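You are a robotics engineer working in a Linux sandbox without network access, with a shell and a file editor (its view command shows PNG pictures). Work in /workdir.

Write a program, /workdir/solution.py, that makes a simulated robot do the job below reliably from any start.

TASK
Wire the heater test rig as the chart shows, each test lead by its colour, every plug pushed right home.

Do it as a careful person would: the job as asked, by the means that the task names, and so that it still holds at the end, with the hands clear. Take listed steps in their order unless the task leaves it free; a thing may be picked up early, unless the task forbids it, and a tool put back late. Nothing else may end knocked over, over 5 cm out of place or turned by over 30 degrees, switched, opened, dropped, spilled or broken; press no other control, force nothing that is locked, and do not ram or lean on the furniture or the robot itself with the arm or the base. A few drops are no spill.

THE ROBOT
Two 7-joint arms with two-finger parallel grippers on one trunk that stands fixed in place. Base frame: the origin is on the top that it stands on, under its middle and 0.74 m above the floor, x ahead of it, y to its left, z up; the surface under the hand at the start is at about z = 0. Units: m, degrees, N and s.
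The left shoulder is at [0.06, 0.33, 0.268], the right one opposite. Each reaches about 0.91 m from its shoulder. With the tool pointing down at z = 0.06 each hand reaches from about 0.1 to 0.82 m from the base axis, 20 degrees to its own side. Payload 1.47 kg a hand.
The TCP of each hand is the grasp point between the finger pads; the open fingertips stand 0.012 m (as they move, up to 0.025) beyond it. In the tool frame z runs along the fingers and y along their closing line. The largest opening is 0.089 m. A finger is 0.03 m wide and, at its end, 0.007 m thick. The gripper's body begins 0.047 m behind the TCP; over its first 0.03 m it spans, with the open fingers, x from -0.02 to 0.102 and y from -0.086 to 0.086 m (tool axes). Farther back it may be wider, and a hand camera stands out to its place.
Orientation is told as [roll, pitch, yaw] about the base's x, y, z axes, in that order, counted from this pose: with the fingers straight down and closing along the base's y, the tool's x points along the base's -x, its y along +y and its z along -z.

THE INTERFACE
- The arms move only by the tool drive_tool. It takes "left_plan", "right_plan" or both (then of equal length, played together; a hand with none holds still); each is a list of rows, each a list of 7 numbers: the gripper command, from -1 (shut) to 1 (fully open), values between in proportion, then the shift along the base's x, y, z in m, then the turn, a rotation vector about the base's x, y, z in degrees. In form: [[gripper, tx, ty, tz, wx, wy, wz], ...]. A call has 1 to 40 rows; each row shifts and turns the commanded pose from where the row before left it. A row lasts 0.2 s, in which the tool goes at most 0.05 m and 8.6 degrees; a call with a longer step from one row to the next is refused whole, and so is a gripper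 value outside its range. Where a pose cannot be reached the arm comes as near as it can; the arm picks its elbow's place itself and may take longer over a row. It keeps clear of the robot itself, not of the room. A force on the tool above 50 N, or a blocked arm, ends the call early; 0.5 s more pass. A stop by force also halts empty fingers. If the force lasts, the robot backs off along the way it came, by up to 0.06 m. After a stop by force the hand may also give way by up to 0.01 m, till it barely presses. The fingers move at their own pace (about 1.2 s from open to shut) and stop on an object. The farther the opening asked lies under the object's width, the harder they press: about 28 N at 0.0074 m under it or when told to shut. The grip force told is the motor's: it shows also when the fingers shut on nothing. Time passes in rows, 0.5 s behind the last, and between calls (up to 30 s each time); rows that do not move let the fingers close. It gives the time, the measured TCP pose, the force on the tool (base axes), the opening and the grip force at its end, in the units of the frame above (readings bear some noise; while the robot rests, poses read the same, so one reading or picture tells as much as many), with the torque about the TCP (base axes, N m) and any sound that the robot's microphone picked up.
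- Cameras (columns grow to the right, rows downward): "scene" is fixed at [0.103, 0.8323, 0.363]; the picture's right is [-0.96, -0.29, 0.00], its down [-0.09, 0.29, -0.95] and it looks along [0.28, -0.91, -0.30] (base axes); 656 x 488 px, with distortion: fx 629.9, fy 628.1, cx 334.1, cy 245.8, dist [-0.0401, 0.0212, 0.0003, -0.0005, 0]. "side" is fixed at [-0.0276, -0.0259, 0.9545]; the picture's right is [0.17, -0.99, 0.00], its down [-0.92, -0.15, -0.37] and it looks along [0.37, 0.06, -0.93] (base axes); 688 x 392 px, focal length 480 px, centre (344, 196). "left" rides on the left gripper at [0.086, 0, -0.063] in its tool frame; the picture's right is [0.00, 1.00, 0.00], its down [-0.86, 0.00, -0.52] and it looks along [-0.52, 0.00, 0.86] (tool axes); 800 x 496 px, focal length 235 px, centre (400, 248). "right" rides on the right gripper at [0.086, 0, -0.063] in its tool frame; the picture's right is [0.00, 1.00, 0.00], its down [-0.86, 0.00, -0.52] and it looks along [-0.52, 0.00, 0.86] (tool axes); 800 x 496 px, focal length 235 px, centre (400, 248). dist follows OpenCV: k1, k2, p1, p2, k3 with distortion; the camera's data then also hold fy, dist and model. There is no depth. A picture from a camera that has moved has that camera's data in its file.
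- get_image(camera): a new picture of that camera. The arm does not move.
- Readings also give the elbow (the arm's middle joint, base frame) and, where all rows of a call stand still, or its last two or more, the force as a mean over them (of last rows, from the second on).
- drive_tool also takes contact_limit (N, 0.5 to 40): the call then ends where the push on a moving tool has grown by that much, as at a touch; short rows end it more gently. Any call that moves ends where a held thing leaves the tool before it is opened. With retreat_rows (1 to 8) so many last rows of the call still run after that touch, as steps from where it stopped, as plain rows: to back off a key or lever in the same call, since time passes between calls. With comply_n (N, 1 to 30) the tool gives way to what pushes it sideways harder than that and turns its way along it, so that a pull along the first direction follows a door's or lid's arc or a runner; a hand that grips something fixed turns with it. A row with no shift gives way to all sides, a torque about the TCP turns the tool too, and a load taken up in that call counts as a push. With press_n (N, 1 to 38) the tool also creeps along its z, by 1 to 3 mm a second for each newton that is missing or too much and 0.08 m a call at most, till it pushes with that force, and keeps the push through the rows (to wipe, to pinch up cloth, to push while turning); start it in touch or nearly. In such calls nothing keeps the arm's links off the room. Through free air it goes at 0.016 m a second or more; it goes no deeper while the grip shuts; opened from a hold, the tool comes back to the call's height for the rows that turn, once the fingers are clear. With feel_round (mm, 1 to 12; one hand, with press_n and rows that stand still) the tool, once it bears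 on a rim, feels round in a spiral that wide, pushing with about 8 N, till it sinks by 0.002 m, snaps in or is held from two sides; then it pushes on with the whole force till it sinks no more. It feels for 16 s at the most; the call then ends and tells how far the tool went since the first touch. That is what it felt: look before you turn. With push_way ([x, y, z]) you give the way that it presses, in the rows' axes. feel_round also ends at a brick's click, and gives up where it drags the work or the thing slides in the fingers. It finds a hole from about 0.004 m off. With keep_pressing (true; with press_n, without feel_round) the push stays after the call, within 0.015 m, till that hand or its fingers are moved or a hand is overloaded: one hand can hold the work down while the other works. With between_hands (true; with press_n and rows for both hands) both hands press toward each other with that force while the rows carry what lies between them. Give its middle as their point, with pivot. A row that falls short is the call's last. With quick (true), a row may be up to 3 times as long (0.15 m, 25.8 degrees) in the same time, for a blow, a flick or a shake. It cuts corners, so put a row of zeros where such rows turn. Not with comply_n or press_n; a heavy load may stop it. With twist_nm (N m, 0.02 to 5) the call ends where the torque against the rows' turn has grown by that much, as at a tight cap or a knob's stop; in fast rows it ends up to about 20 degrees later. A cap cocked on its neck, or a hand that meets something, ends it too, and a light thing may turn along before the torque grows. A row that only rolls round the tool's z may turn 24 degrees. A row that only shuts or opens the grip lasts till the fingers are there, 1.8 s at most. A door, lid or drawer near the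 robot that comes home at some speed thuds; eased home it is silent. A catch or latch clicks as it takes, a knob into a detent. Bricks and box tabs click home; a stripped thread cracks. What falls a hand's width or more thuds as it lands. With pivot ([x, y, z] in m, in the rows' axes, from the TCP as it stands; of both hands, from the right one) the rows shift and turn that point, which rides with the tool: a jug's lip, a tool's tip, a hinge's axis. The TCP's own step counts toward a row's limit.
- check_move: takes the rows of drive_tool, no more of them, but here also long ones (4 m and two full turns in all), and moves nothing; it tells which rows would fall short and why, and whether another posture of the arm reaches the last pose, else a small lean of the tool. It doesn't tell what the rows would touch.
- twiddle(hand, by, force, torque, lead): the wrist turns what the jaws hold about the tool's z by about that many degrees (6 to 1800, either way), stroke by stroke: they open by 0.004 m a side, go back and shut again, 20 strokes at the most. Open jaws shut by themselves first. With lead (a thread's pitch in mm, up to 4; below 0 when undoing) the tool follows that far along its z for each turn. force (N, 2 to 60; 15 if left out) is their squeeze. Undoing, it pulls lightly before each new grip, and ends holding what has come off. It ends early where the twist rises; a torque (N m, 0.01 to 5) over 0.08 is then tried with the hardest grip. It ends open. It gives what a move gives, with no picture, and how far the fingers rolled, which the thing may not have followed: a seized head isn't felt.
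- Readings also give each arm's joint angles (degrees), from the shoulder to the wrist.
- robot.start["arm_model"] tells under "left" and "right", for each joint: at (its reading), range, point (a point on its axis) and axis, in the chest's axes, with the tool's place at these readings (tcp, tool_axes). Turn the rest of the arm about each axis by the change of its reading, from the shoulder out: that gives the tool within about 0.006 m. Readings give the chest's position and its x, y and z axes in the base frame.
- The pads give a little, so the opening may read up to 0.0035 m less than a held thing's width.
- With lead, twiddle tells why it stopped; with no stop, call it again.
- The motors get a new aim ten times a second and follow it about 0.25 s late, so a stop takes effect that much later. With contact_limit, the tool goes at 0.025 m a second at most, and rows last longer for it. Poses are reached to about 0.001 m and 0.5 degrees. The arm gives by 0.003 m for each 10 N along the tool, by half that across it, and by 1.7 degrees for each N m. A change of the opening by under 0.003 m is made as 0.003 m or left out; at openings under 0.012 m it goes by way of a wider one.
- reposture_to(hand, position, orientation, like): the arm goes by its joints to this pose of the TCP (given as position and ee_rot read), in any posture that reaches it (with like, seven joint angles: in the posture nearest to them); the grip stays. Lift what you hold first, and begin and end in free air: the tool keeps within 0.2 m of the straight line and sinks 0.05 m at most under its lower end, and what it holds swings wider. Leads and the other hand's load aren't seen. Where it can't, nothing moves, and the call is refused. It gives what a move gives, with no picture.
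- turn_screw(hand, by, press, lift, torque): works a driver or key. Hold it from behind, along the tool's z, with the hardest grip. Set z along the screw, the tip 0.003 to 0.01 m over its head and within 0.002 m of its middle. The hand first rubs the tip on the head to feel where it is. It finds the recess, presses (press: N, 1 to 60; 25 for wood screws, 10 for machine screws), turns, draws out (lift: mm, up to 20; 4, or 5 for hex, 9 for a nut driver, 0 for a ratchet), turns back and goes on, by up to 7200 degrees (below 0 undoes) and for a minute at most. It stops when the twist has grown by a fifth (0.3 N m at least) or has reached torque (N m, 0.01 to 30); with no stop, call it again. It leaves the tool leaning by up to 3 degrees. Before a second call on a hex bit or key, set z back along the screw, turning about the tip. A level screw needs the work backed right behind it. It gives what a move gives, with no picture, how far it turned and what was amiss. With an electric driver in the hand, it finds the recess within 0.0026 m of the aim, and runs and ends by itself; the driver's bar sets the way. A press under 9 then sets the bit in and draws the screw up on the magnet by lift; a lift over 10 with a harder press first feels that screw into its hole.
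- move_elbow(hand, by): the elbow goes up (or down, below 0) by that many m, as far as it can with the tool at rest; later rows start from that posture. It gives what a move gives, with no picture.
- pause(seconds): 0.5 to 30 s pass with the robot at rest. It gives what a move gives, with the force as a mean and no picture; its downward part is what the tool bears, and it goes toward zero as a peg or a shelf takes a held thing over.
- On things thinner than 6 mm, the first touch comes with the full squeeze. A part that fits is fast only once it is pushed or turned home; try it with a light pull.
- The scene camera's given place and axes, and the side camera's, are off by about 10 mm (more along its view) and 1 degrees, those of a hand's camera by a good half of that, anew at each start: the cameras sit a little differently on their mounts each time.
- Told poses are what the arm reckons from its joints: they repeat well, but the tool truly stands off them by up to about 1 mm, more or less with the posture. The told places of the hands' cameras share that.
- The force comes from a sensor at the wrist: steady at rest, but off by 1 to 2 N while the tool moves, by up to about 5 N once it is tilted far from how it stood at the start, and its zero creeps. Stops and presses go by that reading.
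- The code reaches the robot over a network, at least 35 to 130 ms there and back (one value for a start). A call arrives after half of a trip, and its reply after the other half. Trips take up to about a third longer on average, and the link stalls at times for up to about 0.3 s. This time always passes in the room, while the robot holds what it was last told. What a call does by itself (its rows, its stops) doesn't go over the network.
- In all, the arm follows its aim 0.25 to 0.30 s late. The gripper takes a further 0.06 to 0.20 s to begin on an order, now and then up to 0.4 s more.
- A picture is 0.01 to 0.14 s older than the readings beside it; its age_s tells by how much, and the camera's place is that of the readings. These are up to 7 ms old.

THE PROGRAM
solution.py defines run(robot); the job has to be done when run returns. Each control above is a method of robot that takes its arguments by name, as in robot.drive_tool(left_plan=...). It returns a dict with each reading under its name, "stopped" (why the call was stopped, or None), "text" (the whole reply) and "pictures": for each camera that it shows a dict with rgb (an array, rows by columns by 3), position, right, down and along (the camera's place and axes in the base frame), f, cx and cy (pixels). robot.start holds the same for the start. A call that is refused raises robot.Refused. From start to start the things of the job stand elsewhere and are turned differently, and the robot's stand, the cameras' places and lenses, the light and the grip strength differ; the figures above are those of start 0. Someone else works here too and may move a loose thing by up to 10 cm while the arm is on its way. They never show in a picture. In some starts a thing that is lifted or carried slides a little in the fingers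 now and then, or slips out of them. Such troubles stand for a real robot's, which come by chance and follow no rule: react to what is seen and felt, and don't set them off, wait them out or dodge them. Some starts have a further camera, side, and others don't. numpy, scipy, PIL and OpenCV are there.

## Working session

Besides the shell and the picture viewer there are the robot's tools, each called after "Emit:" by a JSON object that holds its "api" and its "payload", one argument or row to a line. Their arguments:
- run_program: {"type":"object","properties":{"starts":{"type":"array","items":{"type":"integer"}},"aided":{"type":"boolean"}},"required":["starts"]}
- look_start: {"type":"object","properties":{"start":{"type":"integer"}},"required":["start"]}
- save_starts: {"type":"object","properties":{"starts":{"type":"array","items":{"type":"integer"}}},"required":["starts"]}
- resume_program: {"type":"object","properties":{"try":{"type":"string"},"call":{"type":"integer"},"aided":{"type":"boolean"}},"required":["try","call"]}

Start 0 reads:
time_s: 0.0
left_position: [0.4222, 0.1896, 0.2789]
left_ee_rot: [-0.1, 0.0, 0.0]
left_wrist_force: [0.1, 0.0, -0.1]
left_moment: [0.0, 0.01, 0.0]
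left_finger_gap: 0.0888
left_grasp_force: 0.1
left_joint angles: [95.5, -39.8, -57.5, 124.1, -33.1, 81.6, -129.4]
left_elbow: [0.1201, 0.491, 0.5109]
right_position: [0.4416, -0.1382, 0.2945]
right_ee_rot: [0.1, 0.0, -0.1]
right_wrist_force: [0.0, -0.1, 0.2]
right_moment: [0.01, 0.0, 0.0]
right_finger_gap: 0.0888
right_grasp_force: 0.0
right_joint angles: [73.3, -13.9, -42.0, 116.6, -9.6, 74.0, -145.1]
right_elbow: [0.0839, -0.3711, 0.562]
chest position: [0.0, -0.0002, 0.268]
chest axes: [[1.0, 0.0, 0.0], [0.0, 1.0, 0.0], [0.0, 0.0, 1.0]]
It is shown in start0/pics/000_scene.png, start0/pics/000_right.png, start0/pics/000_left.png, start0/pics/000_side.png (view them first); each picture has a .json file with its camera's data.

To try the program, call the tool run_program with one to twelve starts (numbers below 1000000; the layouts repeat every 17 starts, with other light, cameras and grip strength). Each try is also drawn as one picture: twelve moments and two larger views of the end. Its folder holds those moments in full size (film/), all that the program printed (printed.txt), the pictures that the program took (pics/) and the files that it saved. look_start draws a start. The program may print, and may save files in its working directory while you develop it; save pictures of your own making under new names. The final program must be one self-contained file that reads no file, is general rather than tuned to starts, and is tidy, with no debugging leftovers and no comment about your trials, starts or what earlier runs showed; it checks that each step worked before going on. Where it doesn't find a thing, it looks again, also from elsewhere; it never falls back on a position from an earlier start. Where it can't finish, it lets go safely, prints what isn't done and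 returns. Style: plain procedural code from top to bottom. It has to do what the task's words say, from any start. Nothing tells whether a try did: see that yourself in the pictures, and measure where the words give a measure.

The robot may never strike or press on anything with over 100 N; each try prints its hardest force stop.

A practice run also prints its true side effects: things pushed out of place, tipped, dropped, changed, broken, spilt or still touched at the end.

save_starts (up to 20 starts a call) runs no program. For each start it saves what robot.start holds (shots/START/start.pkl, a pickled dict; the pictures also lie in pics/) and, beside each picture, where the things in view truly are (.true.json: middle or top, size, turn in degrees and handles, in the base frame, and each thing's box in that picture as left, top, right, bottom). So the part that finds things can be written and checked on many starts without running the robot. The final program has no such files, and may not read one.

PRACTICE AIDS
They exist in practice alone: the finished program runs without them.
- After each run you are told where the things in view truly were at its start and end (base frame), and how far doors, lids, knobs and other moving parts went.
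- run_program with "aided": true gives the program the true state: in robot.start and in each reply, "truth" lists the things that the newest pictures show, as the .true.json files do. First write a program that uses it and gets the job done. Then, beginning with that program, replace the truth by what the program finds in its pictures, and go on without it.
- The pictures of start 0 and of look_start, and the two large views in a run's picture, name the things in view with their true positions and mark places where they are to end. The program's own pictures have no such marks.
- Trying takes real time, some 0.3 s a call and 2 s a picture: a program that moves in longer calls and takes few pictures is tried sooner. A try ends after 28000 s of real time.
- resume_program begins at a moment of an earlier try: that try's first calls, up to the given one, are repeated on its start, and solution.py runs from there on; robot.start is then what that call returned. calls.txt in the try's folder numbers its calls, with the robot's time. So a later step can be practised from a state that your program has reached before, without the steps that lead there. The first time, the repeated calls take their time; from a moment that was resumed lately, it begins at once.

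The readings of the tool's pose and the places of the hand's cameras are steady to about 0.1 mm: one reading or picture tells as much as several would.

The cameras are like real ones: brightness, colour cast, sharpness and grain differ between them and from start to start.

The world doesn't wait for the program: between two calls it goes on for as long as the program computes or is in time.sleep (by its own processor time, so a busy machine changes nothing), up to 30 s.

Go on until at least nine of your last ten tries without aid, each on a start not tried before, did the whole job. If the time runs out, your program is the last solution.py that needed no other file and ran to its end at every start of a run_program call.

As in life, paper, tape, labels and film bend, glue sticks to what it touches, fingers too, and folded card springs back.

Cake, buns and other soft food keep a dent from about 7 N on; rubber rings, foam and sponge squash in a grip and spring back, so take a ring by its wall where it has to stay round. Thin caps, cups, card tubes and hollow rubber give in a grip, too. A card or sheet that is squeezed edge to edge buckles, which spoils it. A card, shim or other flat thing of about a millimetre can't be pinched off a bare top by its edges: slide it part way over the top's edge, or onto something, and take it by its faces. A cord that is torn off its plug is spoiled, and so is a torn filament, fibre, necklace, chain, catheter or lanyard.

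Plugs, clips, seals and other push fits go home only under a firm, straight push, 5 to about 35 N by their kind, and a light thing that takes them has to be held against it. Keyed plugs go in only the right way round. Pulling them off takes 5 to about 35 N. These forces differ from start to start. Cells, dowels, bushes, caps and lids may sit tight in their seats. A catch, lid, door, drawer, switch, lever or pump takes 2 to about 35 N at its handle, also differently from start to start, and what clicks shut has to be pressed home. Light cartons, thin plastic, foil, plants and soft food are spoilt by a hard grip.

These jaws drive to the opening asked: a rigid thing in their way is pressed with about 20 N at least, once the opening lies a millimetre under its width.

```bash
cd /workdir; ls -laR . | head -50; cat start0/pics/*.json; nproc; free -g; python3 -c "import cv2, scipy, numpy; print(cv2.__version__, scipy.__version__, numpy.__version__)"
```

```text
.:
total 16
drwxr-xr-x  4 agent agent 4096 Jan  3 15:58 .
drwxr-xr-x 22 root  root  4096 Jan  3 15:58 ..
drwxr-xr-x  2 agent agent 4096 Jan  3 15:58 pics
drwxr-xr-x  3 agent agent 4096 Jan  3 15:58 start0

./pics:
total 8
drwxr-xr-x 2 agent agent 4096 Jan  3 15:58 .
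drwxr-xr-x 4 agent agent 4096 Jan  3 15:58 ..

./start0:
total 12
drwxr-xr-x 3 agent agent 4096 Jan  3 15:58 .
drwxr-xr-x 4 agent agent 4096 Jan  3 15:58 ..
drwxr-xr-x 2 agent agent 4096 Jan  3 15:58 pics

./start0/pics:
total 2056
drwxr-xr-x 2 agent agent   4096 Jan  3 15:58 .
drwxr-xr-x 3 agent agent   4096 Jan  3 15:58 ..
-rw-r--r-- 1 agent agent    195 Jan  1  1970 000_left.json
-rw-r--r-- 1 agent agent 543255 Jan  1  1970 000_left.png
-rw-r--r-- 1 agent agent    195 Jan  1  1970 000_right.json
-rw-r--r-- 1 agent agent 631413 Jan  1  1970 000_right.png
-rw-r--r-- 1 agent agent    274 Jan  1  1970 000_scene.json
-rw-r--r-- 1 agent agent 434083 Jan  1  1970 000_scene.png
-rw-r--r-- 1 agent agent    199 Jan  1  1970 000_side.json
-rw-r--r-- 1 agent agent 465377 Jan  1  1970 000_side.png
{"position": [0.3364, 0.1901, 0.3425], "right": [0.0008, 1.0, -0.0017], "down": [0.8561, 0.0002, 0.5168], "along": [0.5168, -0.0019, -0.8561], "f": 235.0, "cx": 400.0, "cy": 248.0, "age_s": 0.13}{"position": [0.356, -0.1381, 0.3575], "right": [0.0022, 1.0, 0.0012], "down": [0.8558, -0.0024, 0.5172], "along": [0.5173, -0.0002, -0.8558], "f": 235.0, "cx": 400.0, "cy": 248.0, "age_s": 0.12}{"position": [0.103, 0.8323, 0.363], "right": [-0.9555, -0.295, 0.0], "down": [-0.0893, 0.2894, -0.953], "along": [0.2811, -0.9106, -0.3029], "f": 629.9, "cx": 334.1, "cy": 245.8, "fy": 628.1, "dist": [-0.0401, 0.0212, 0.0003, -0.0005, 0], "model": "radial", "age_s": 0.117}{"position": [-0.0276, -0.0259, 0.9545], "right": [0.165, -0.9863, 0.0], "down": [-0.9154, -0.1531, -0.3724], "along": [0.3673, 0.0614, -0.9281], "f": 480.0, "cx": 344.0, "cy": 196.0, "age_s": 0.136}2
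               total        used        free      shared  buff/cache   available
Mem:               3           0           3           0           0           3
Swap:              0           0           0
4.12.0 1.16.1 2.3.5
```

View /workdir/start0/pics/000_scene.png

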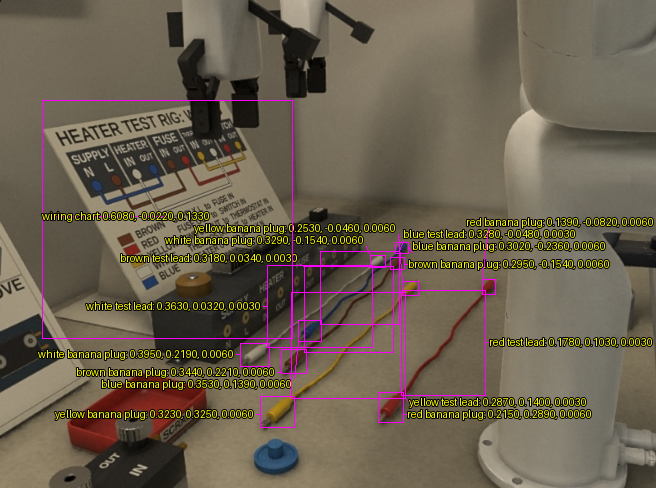

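View /workdir/start0/pics/000_right.png

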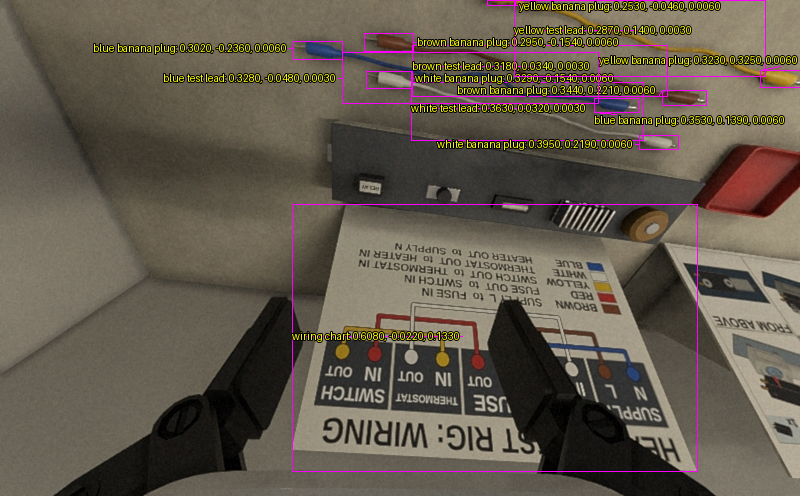

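View /workdir/start0/pics/000_left.png

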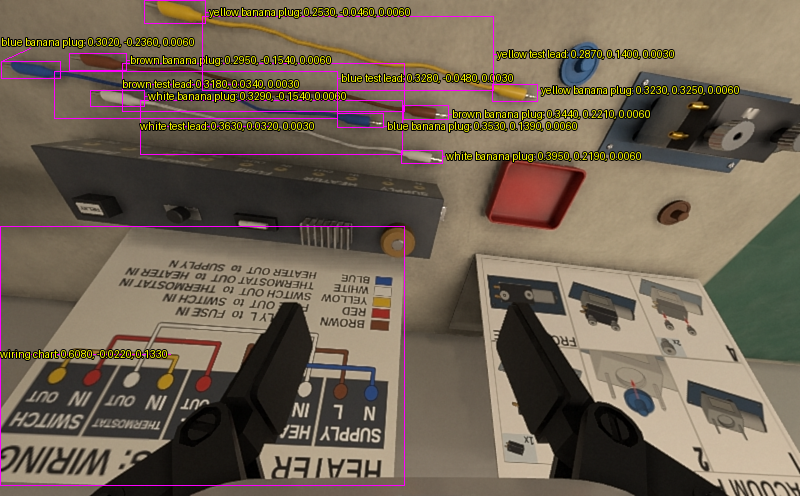

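View /workdir/start0/pics/000_side.png

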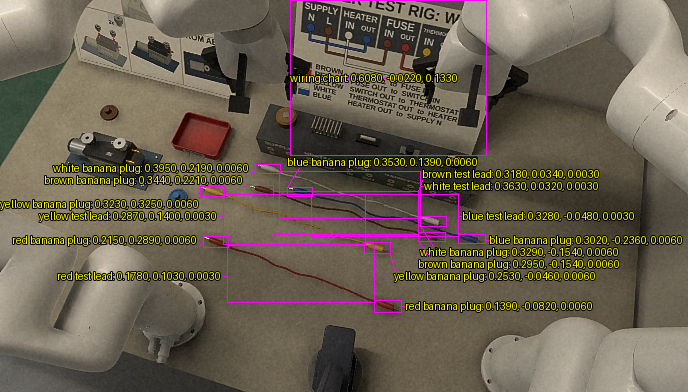

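Emit:
{"api": "save_starts", "payload": {
  "starts": [0,1,2,3,4,5,6,7,8,9,10,11,12,13,14,15,16]
}}

```text
shots/0: start.pkl, pics/000_scene.true.json, pics/000_right.true.json, pics/000_left.true.json, pics/000_side.true.json
shots/1: start.pkl, pics/000_scene.true.json, pics/000_right.true.json, pics/000_left.true.json, pics/000_side.true.json
shots/2: start.pkl, pics/000_scene.true.json, pics/000_right.true.json, pics/000_left.true.json, pics/000_side.true.json
shots/3: start.pkl, pics/000_scene.true.json, pics/000_right.true.json, pics/000_left.true.json, pics/000_side.true.json
shots/4: start.pkl, pics/000_scene.true.json, pics/000_right.true.json, pics/000_left.true.json, pics/000_side.true.json
shots/5: start.pkl, pics/000_scene.true.json, pics/000_right.true.json, pics/000_left.true.json, pics/000_side.true.json
shots/6: start.pkl, pics/000_scene.true.json, pics/000_right.true.json, pics/000_left.true.json, pics/000_side.true.json
shots/7: start.pkl, pics/000_scene.true.json, pics/000_right.true.json, pics/000_left.true.json, pics/000_side.true.json
shots/8: start.pkl, pics/000_scene.true.json, pics/000_right.true.json, pics/000_left.true.json, pics/000_side.true.json
shots/9: start.pkl, pics/000_scene.true.json, pics/000_right.true.json, pics/000_left.true.json, pics/000_side.true.json
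shots/10: start.pkl, pics/000_scene.true.json, pics/000_right.true.json, pics/000_left.true.json, pics/000_side.true.json
shots/11: start.pkl, pics/000_scene.true.json, pics/000_right.true.json, pics/000_left.true.json, pics/000_side.true.json
shots/12: start.pkl, pics/000_scene.true.json, pics/000_right.true.json, pics/000_left.true.json, pics/000_side.true.json
shots/13: start.pkl, pics/000_scene.true.json, pics/000_right.true.json, pics/000_left.true.json, pics/000_side.true.json
shots/14: start.pkl, pics/000_scene.true.json, pics/000_right.true.json, pics/000_left.true.json, pics/000_side.true.json
shots/15: start.pkl, pics/000_scene.true.json, pics/000_right.true.json, pics/000_left.true.json, pics/000_side.true.json
shots/16: start.pkl, pics/000_scene.true.json, pics/000_right.true.json, pics/000_left.true.json, pics/000_side.true.json
```

```bash
cd /workdir; ls shots/0 shots/0/pics; cat shots/0/pics/000_side.true.json; python3 -c "
import pickle
d=pickle.load(open('shots/0/start.pkl','rb'))
for k,v in d.items():
    if k=='pictures':
        for c,p in v.items(): print(c,{a:(b if a!='rgb' else b.shape) for a,b in p.items()})
    else: print(k,repr(v))
"; pip list 2>/dev/null
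```

```text
shots/0:
pics
start.pkl

shots/0/pics:
000_left.json
000_left.png
000_left.true.json
000_right.json
000_right.png
000_right.true.json
000_scene.json
000_scene.png
000_scene.true.json
000_side.json
000_side.png
000_side.true.json
{"time_s": 0.0, "things": [{"name": "white test lead", "centre": [0.363, 0.032, 0.003], "corners": [[0.334, -0.127, 0.006], [0.334, -0.127, 0.006], [0.391, 0.192, 0.006], [0.391, 0.192, 0.006]], "top_z": 0.006, "box": [279, 171, 420, 218]}, {"name": "white banana plug", "centre": [0.395, 0.219, 0.006], "size": [0.012, 0.012, 0.054], "yaw": 13.0, "tilt": 90, "foot_top_z": [0.0, 0.012], "box": [255, 164, 280, 173]}, {"name": "white banana plug", "centre": [0.329, -0.154, 0.006], "size": [0.012, 0.012, 0.054], "yaw": 112.0, "tilt": 90, "foot_top_z": [0.0, 0.012], "box": [420, 216, 446, 226]}, {"name": "brown test lead", "centre": [0.318, 0.034, 0.003], "corners": [[0.34, 0.194, 0.006], [0.298, -0.127, 0.006], [0.298, -0.127, 0.006], [0.34, 0.194, 0.006]], "top_z": 0.006, "box": [273, 191, 418, 234]}, {"name": "brown banana plug", "centre": [0.344, 0.221, 0.006], "size": [0.012, 0.012, 0.054], "yaw": 145.0, "tilt": 90, "foot_top_z": [0.0, 0.012], "box": [249, 185, 273, 194]}, {"name": "brown banana plug", "centre": [0.295, -0.154, 0.006], "size": [0.012, 0.012, 0.054], "yaw": 10.0, "tilt": 90, "foot_top_z": [0.0, 0.012], "box": [418, 232, 445, 241]}, {"name": "blue test lead", "centre": [0.328, -0.048, 0.003], "corners": [[0.349, 0.112, 0.006], [0.306, -0.209, 0.006], [0.306, -0.209, 0.006], [0.349, 0.112, 0.006]], "top_z": 0.006, "box": [311, 194, 458, 236]}, {"name": "blue banana plug", "centre": [0.353, 0.139, 0.006], "size": [0.012, 0.012, 0.054], "yaw": 41.0, "tilt": 90, "foot_top_z": [0.0, 0.012], "box": [287, 187, 312, 196]}, {"name":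 "blue banana plug", "centre": [0.302, -0.236, 0.006], "size": [0.012, 0.012, 0.054], "yaw": 131.0, "tilt": 90, "foot_top_z": [0.0, 0.012], "box": [458, 234, 485, 243]}, {"name": "yellow test lead", "centre": [0.287, 0.14, 0.003], "corners": [[0.258, -0.02, 0.006], [0.258, -0.02, 0.006], [0.318, 0.299, 0.006], [0.318, 0.299, 0.006]], "top_z": 0.006, "box": [223, 194, 365, 244]}, {"name": "yellow banana plug", "centre": [0.323, 0.325, 0.006], "size": [0.012, 0.012, 0.054], "yaw": 147.0, "tilt": 90, "foot_top_z": [0.0, 0.012], "box": [200, 186, 224, 196]}, {"name": "yellow banana plug", "centre": [0.253, -0.046, 0.006], "size": [0.012, 0.012, 0.054], "yaw": 15.0, "tilt": 90, "foot_top_z": [0.0, 0.012], "box": [364, 242, 390, 253]}, {"name": "red test lead", "centre": [0.178, 0.103, 0.003], "corners": [[0.145, -0.055, 0.006], [0.145, -0.055, 0.006], [0.209, 0.262, 0.006], [0.209, 0.262, 0.006]], "top_z": 0.006, "box": [227, 245, 374, 302]}, {"name": "red banana plug", "centre": [0.215, 0.289, 0.006], "size": [0.012, 0.012, 0.054], "yaw": 12.0, "tilt": 90, "foot_top_z": [0.0, 0.012], "box": [203, 236, 228, 247]}, {"name": "red banana plug", "centre": [0.139, -0.082, 0.006], "size": [0.012, 0.012, 0.054], "yaw": 137.0, "tilt": 90, "foot_top_z": [0.0, 0.012], "box": [374, 300, 401, 312]}, {"name": "wiring chart", "centre": [0.608, -0.022, 0.133], "size": [0.42, 0.193, 0.265], "yaw": -96.0, "tilt": 0, "foot_top_z": [0.0, 0.265], "box": [290, 0, 486, 155]}]}stopped None
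text 'time_s: 0.0\nleft_position: [0.4222, 0.1896, 0.2789]\nleft_ee_rot: [-0.1, 0.0, 0.0]\nleft_wrist_force: [0.1, 0.0, -0.1]\nleft_moment: [0.0, 0.01, 0.0]\nleft_finger_gap: 0.0888\nleft_grasp_force: 0.1\nleft_joint angles: [95.5, -39.8, -57.5, 124.1, -33.1, 81.6, -129.4]\nleft_elbow: [0.1201, 0.491, 0.5109]\nright_position: [0.4416, -0.1382, 0.2945]\nright_ee_rot: [0.1, 0.0, -0.1]\nright_wrist_force: [0.0, -0.1, 0.2]\nright_moment: [0.01, 0.0, 0.0]\nright_finger_gap: 0.0888\nright_grasp_force: 0.0\nright_joint angles: [73.3, -13.9, -42.0, 116.6, -9.6, 74.0, -145.1]\nright_elbow: [0.0839, -0.3711, 0.562]\nchest position: [0.0, -0.0002, 0.268]\nchest axes: [[1.0, 0.0, 0.0], [0.0, 1.0, 0.0], [0.0, 0.0, 1.0]]'
time_s 0.0
left_position [0.4222, 0.1896, 0.2789]
left_ee_rot [-0.1, 0.0, 0.0]
left_wrist_force [0.1, 0.0, -0.1]
left_moment [0.0, 0.01, 0.0]
left_finger_gap 0.0888
left_grasp_force 0.1
left_joint angles [95.5, -39.8, -57.5, 124.1, -33.1, 81.6, -129.4]
left_elbow [0.1201, 0.491, 0.5109]
right_position [0.4416, -0.1382, 0.2945]
right_ee_rot [0.1, 0.0, -0.1]
right_wrist_force [0.0, -0.1, 0.2]
right_moment [0.01, 0.0, 0.0]
right_finger_gap 0.0888
right_grasp_force 0.0
right_joint angles [73.3, -13.9, -42.0, 116.6, -9.6, 74.0, -145.1]
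right_elbow [0.0839, -0.3711, 0.562]
chest position [0.0, -0.0002, 0.268]
chest axes [[1.0, 0.0, 0.0], [0.0, 1.0, 0.0], [0.0, 0.0, 1.0]]
scene {'position': array([0.103 , 0.8323, 0.363 ]), 'right': array([-0.9555, -0.295 ,  0.    ]), 'down': array([-0.0893,  0.2894, -0.953 ]), 'along': array([ 0.2811, -0.9106, -0.3029]), 'f': 629.9, 'cx': 334.1, 'cy': 245.8, 'fy': 628.1, 'dist': array([-0.0401,  0.0212,  0.0003, -0.0005,  0.    ]), 'model': 'radial', 'age_s': 0.117, 'rgb': (488, 656, 3)}
right {'position': array([ 0.356 , -0.1381,  0.3575]), 'right': array([0.0022, 1.    , 0.0012]), 'down': array([ 0.8558, -0.0024,  0.5172]), 'along': array([ 5.173e-01, -2.000e-04, -8.558e-01]), 'f': 235.0, 'cx': 400.0, 'cy': 248.0, 'age_s': 0.12, 'rgb': (496, 800, 3)}
left {'position': array([0.3364, 0.1901, 0.3425]), 'right': array([ 8.0e-04,  1.0e+00, -1.7e-03]), 'down': array([8.561e-01, 2.000e-04, 5.168e-01]), 'along': array([ 0.5168, -0.0019, -0.8561]), 'f': 235.0, 'cx': 400.0, 'cy': 248.0, 'age_s': 0.13, 'rgb': (496, 800, 3)}
side {'position': array([-0.0276, -0.0259,  0.9545]), 'right': array([ 0.165 , -0.9863,  0.    ]), 'down': array([-0.9154, -0.1531, -0.3724]), 'along': array([ 0.3673,  0.0614, -0.9281]), 'f': 480.0, 'cx': 344.0, 'cy': 196.0, 'age_s': 0.136, 'rgb': (392, 688, 3)}
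arm_model {'left': {'at': [95.5, -39.83, -57.49, 124.11, -33.05, 81.57, -129.38], 'range': [[-175.0, 175.0], [-116.0, 118.0], [-175.0, 175.0], [-3.0, 181.0], [-175.0, 175.0], [-95.0, 178.0], [-175.0, 175.0]], 'point': [[0.06, 0.33, 0.0], [0.06, 0.33, 0.0], [0.078, 0.5168, 0.225], [0.12, 0.491, 0.2431], [0.3737, 0.2487, 0.2575], [0.3737, 0.2487, 0.2575], [0.422, 0.1899, 0.1606]], 'axis': [[0.0, 0.0, -1.0], [0.9954, -0.0958, 0.0], [-0.0614, -0.6376, -0.7679], [0.597, 0.5932, -0.5402], [-0.6279, 0.7645, 0.1456], [0.7727, 0.6348, -0.0007], [-0.0002, 0.0012, 1.0]], 'slides': [False, False, False, False, False, False, False], 'tcp': [0.422, 0.1897, 0.0108], 'tool_axes': [[-1.0, -0.0003, -0.0002], [-0.0003, 1.0, -0.0012], [0.0002, -0.0012, -1.0]]}, 'right': {'at': [73.3, -13.93, -41.97, 116.63, -9.61, 73.96, -145.09], 'range': [[-175.0, 175.0], [-116.0, 118.0], [-175.0, 175.0], [-3.0, 181.0], [-175.0, 175.0], [-95.0, 178.0], [-175.0, 175.0]], 'point': [[0.06, -0.33, 0.0], [0.06, -0.33, 0.0], [0.0397, -0.3976, 0.2844], [0.0842, -0.3714, 0.2938], [0.3791, -0.1818, 0.2731], [0.3791, -0.1818, 0.2731], [0.4416, -0.1383, 0.1762]], 'axis': [[0.0, 0.0, 1.0], [-0.9578, 0.2873, 0.0], [-0.0692, -0.2306, 0.9706], [-0.5256, 0.8353, 0.161], [0.7889, 0.5495, -0.2751], [-0.5714, 0.8207, 0.0005], [0.0007, 0.0012, -1.0]], 'slides': [False, False, False, False, False, False, False], 'tcp': [0.4417, -0.1381, 0.0264], 'tool_axes': [[-1.0, 0.0011, -0.0007], [0.0011, 1.0, 0.0012], [0.0007, 0.0012, -1.0]]}}
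```

```bash
cd /workdir; mkdir -p v; cat > mont.py <<'E'
import sys, cv2, numpy as np
def mont(ims, cols, out, scale=1.0):
    h=max(i.shape[0] for i in ims); w=max(i.shape[1] for i in ims)
    rows=(len(ims)+cols-1)//cols
    M=np.zeros((rows*h,cols*w,3),np.uint8)
    for k,i in enumerate(ims):
        r,c=divmod(k,cols); M[r*h:r*h+i.shape[0],c*w:c*w+i.shape[1]]=i
    if scale!=1: M=cv2.resize(M,None,fx=scale,fy=scale,interpolation=cv2.INTER_AREA if scale<1 else cv2.INTER_CUBIC)
    cv2.imwrite(out,M)
if __name__=='__main__':
    out=sys.argv[1]; cols=int(sys.argv[2]); sc=float(sys.argv[3])
    mont([cv2.imread(f) for f in sys.argv[4:]],cols,out,sc)
E
python3 mont.py v/a.png 3 0.9 shots/{0,1,2,3,4,5,6,7,8}/pics/000_side.png
python3 mont.py v/b.png 3 0.9 shots/{9,10,11,12,13,14,15,16}/pics/000_side.png
python3 mont.py v/c.png 3 0.9 shots/{0,1,2,3,4,5,6,7,8}/pics/000_scene.png
for i in $(seq 0 16); do echo $i $(cat shots/$i/pics/000_scene.json); done
```

```text
0 {"position": [0.103, 0.8323, 0.363], "right": [-0.9555, -0.295, 0.0], "down": [-0.0893, 0.2894, -0.953], "along": [0.2811, -0.9106, -0.3029], "f": 629.9, "cx": 334.1, "cy": 245.8, "fy": 628.1, "dist": [-0.0401, 0.0212, 0.0003, -0.0005, 0], "model": "radial", "age_s": 0.117}
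1 {"position": [0.0258, -0.1857, 0.9933], "right": [0.2652, -0.9642, 0.0], "down": [-0.9269, -0.2549, -0.2754], "along": [0.2655, 0.073, -0.9613], "f": 598.7, "cx": 334.1, "cy": 245.8, "fy": 597.0, "dist": [-0.0401, 0.0212, 0.0003, -0.0005, 0], "model": "radial", "age_s": 0.061}
2 {"position": [0.0466, 0.0166, 0.9936], "right": [-0.0887, -0.9961, 0.0], "down": [-0.961, 0.0856, -0.2628], "along": [0.2618, -0.0233, -0.9649], "f": 564.0, "cx": 334.1, "cy": 245.8, "fy": 562.5, "dist": [-0.0401, 0.0212, 0.0003, -0.0005, 0], "model": "radial", "age_s": 0.062}
3 {"position": [0.0847, 0.0138, 0.9693], "right": [-0.0929, -0.9957, 0.0], "down": [-0.9696, 0.0905, -0.2274], "along": [0.2264, -0.0211, -0.9738], "f": 533.4, "cx": 334.1, "cy": 245.8, "fy": 531.9, "dist": [-0.0401, 0.0212, 0.0003, -0.0005, 0], "model": "radial", "age_s": 0.137}
4 {"position": [-0.0271, 0.0854, 0.9604], "right": [-0.4818, -0.8763, 0.0], "down": [-0.815, 0.4481, -0.3675], "along": [0.322, -0.1771, -0.93], "f": 580.0, "cx": 334.1, "cy": 245.8, "fy": 578.3, "dist": [-0.0401, 0.0212, 0.0003, -0.0005, 0], "model": "radial", "age_s": 0.118}
5 {"position": [0.0658, -0.2612, 0.9525], "right": [0.7115, -0.7027, 0.0], "down": [-0.6491, -0.6572, -0.3831], "along": [0.2692, 0.2726, -0.9237], "f": 626.1, "cx": 334.1, "cy": 245.8, "fy": 624.3, "dist": [-0.0401, 0.0212, 0.0003, -0.0005, 0], "model": "radial", "age_s": 0.033}
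6 {"position": [-0.1363, -0.3869, 0.846], "right": [0.6565, -0.7543, 0.0], "down": [-0.6045, -0.5262, -0.5981], "along": [0.4511, 0.3927, -0.8014], "f": 611.5, "cx": 334.1, "cy": 245.8, "fy": 609.8, "dist": [-0.0401, 0.0212, 0.0003, -0.0005, 0], "model": "radial", "age_s": 0.112}
7 {"position": [-0.0901, 0.0029, 0.7748], "right": [0.0409, -0.9992, 0.0], "down": [-0.8901, -0.0364, -0.4543], "along": [0.4539, 0.0186, -0.8909], "f": 344.0, "cx": 334.1, "cy": 245.8, "fy": 343.1, "dist": [-0.0401, 0.0212, 0.0003, -0.0005, 0], "model": "radial", "age_s": 0.094}
8 {"position": [-0.0121, 0.1512, 1.0177], "right": [-0.6234, -0.7819, 0.0], "down": [-0.7327, 0.5842, -0.3492], "along": [0.273, -0.2177, -0.9371], "f": 629.9, "cx": 334.1, "cy": 245.8, "fy": 628.1, "dist": [-0.0401, 0.0212, 0.0003, -0.0005, 0], "model": "radial", "age_s": 0.049}
9 {"position": [0.0435, 0.0411, 0.9631], "right": [-0.4593, -0.8883, 0.0], "down": [-0.8429, 0.4359, -0.3154], "along": [0.2801, -0.1448, -0.949], "f": 591.1, "cx": 334.1, "cy": 245.8, "fy": 589.4, "dist": [-0.0401, 0.0212, 0.0003, -0.0005, 0], "model": "radial", "age_s": 0.031}
10 {"position": [-0.0815, 0.0121, 0.9603], "right": [0.0272, -0.9996, 0.0], "down": [-0.9123, -0.0248, -0.4089], "along": [0.4087, 0.0111, -0.9126], "f": 583.6, "cx": 334.1, "cy": 245.8, "fy": 582.0, "dist": [-0.0401, 0.0212, 0.0003, -0.0005, 0], "model": "radial", "age_s": 0.107}
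11 {"position": [-0.0867, 0.0039, 0.7778], "right": [0.0529, -0.9986, 0.0], "down": [-0.8699, -0.0461, -0.4911], "along": [0.4904, 0.026, -0.8711], "f": 282.5, "cx": 334.1, "cy": 245.8, "fy": 281.8, "dist": [-0.0401, 0.0212, 0.0003, -0.0005, 0], "model": "radial", "age_s": 0.111}
12 {"position": [0.0867, 0.1087, 0.9598], "right": [-0.5276, -0.8495, 0.0], "down": [-0.8204, 0.5095, -0.2596], "along": [0.2206, -0.137, -0.9657], "f": 548.2, "cx": 334.1, "cy": 245.8, "fy": 546.7, "dist": [-0.0401, 0.0212, 0.0003, -0.0005, 0], "model": "radial", "age_s": 0.072}
13 {"position": [-0.0126, -0.1295, 0.9558], "right": [0.219, -0.9757, 0.0], "down": [-0.9166, -0.2057, -0.3429], "along": [0.3345, 0.0751, -0.9394], "f": 590.2, "cx": 334.1, "cy": 245.8, "fy": 588.6, "dist": [-0.0401, 0.0212, 0.0003, -0.0005, 0], "model": "radial", "age_s": 0.018}
14 {"position": [-0.057, -0.4497, 0.834], "right": [0.8248, -0.5655, 0.0], "down": [-0.4454, -0.6496, -0.6162], "along": [0.3485, 0.5082, -0.7876], "f": 605.2, "cx": 334.1, "cy": 245.8, "fy": 603.5, "dist": [-0.0401, 0.0212, 0.0003, -0.0005, 0], "model": "radial", "age_s": 0.107}
15 {"position": [-0.5307, 0.2953, 0.5823], "right": [-0.5166, -0.8562, 0.0], "down": [-0.321, 0.1937, -0.9271], "along": [0.7938, -0.4789, -0.3749], "f": 629.9, "cx": 334.1, "cy": 245.8, "fy": 628.1, "dist": [-0.0401, 0.0212, 0.0003, -0.0005, 0], "model": "radial", "age_s": 0.115}
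16 {"position": [0.1302, 0.8356, 0.3553], "right": [-0.96, -0.2799, 0.0], "down": [-0.0836, 0.2867, -0.9544], "along": [0.2671, -0.9162, -0.2986], "f": 629.4, "cx": 334.1, "cy": 245.8, "fy": 627.6, "dist": [-0.0401, 0.0212, 0.0003, -0.0005, 0], "model": "radial", "age_s": 0.121}
```

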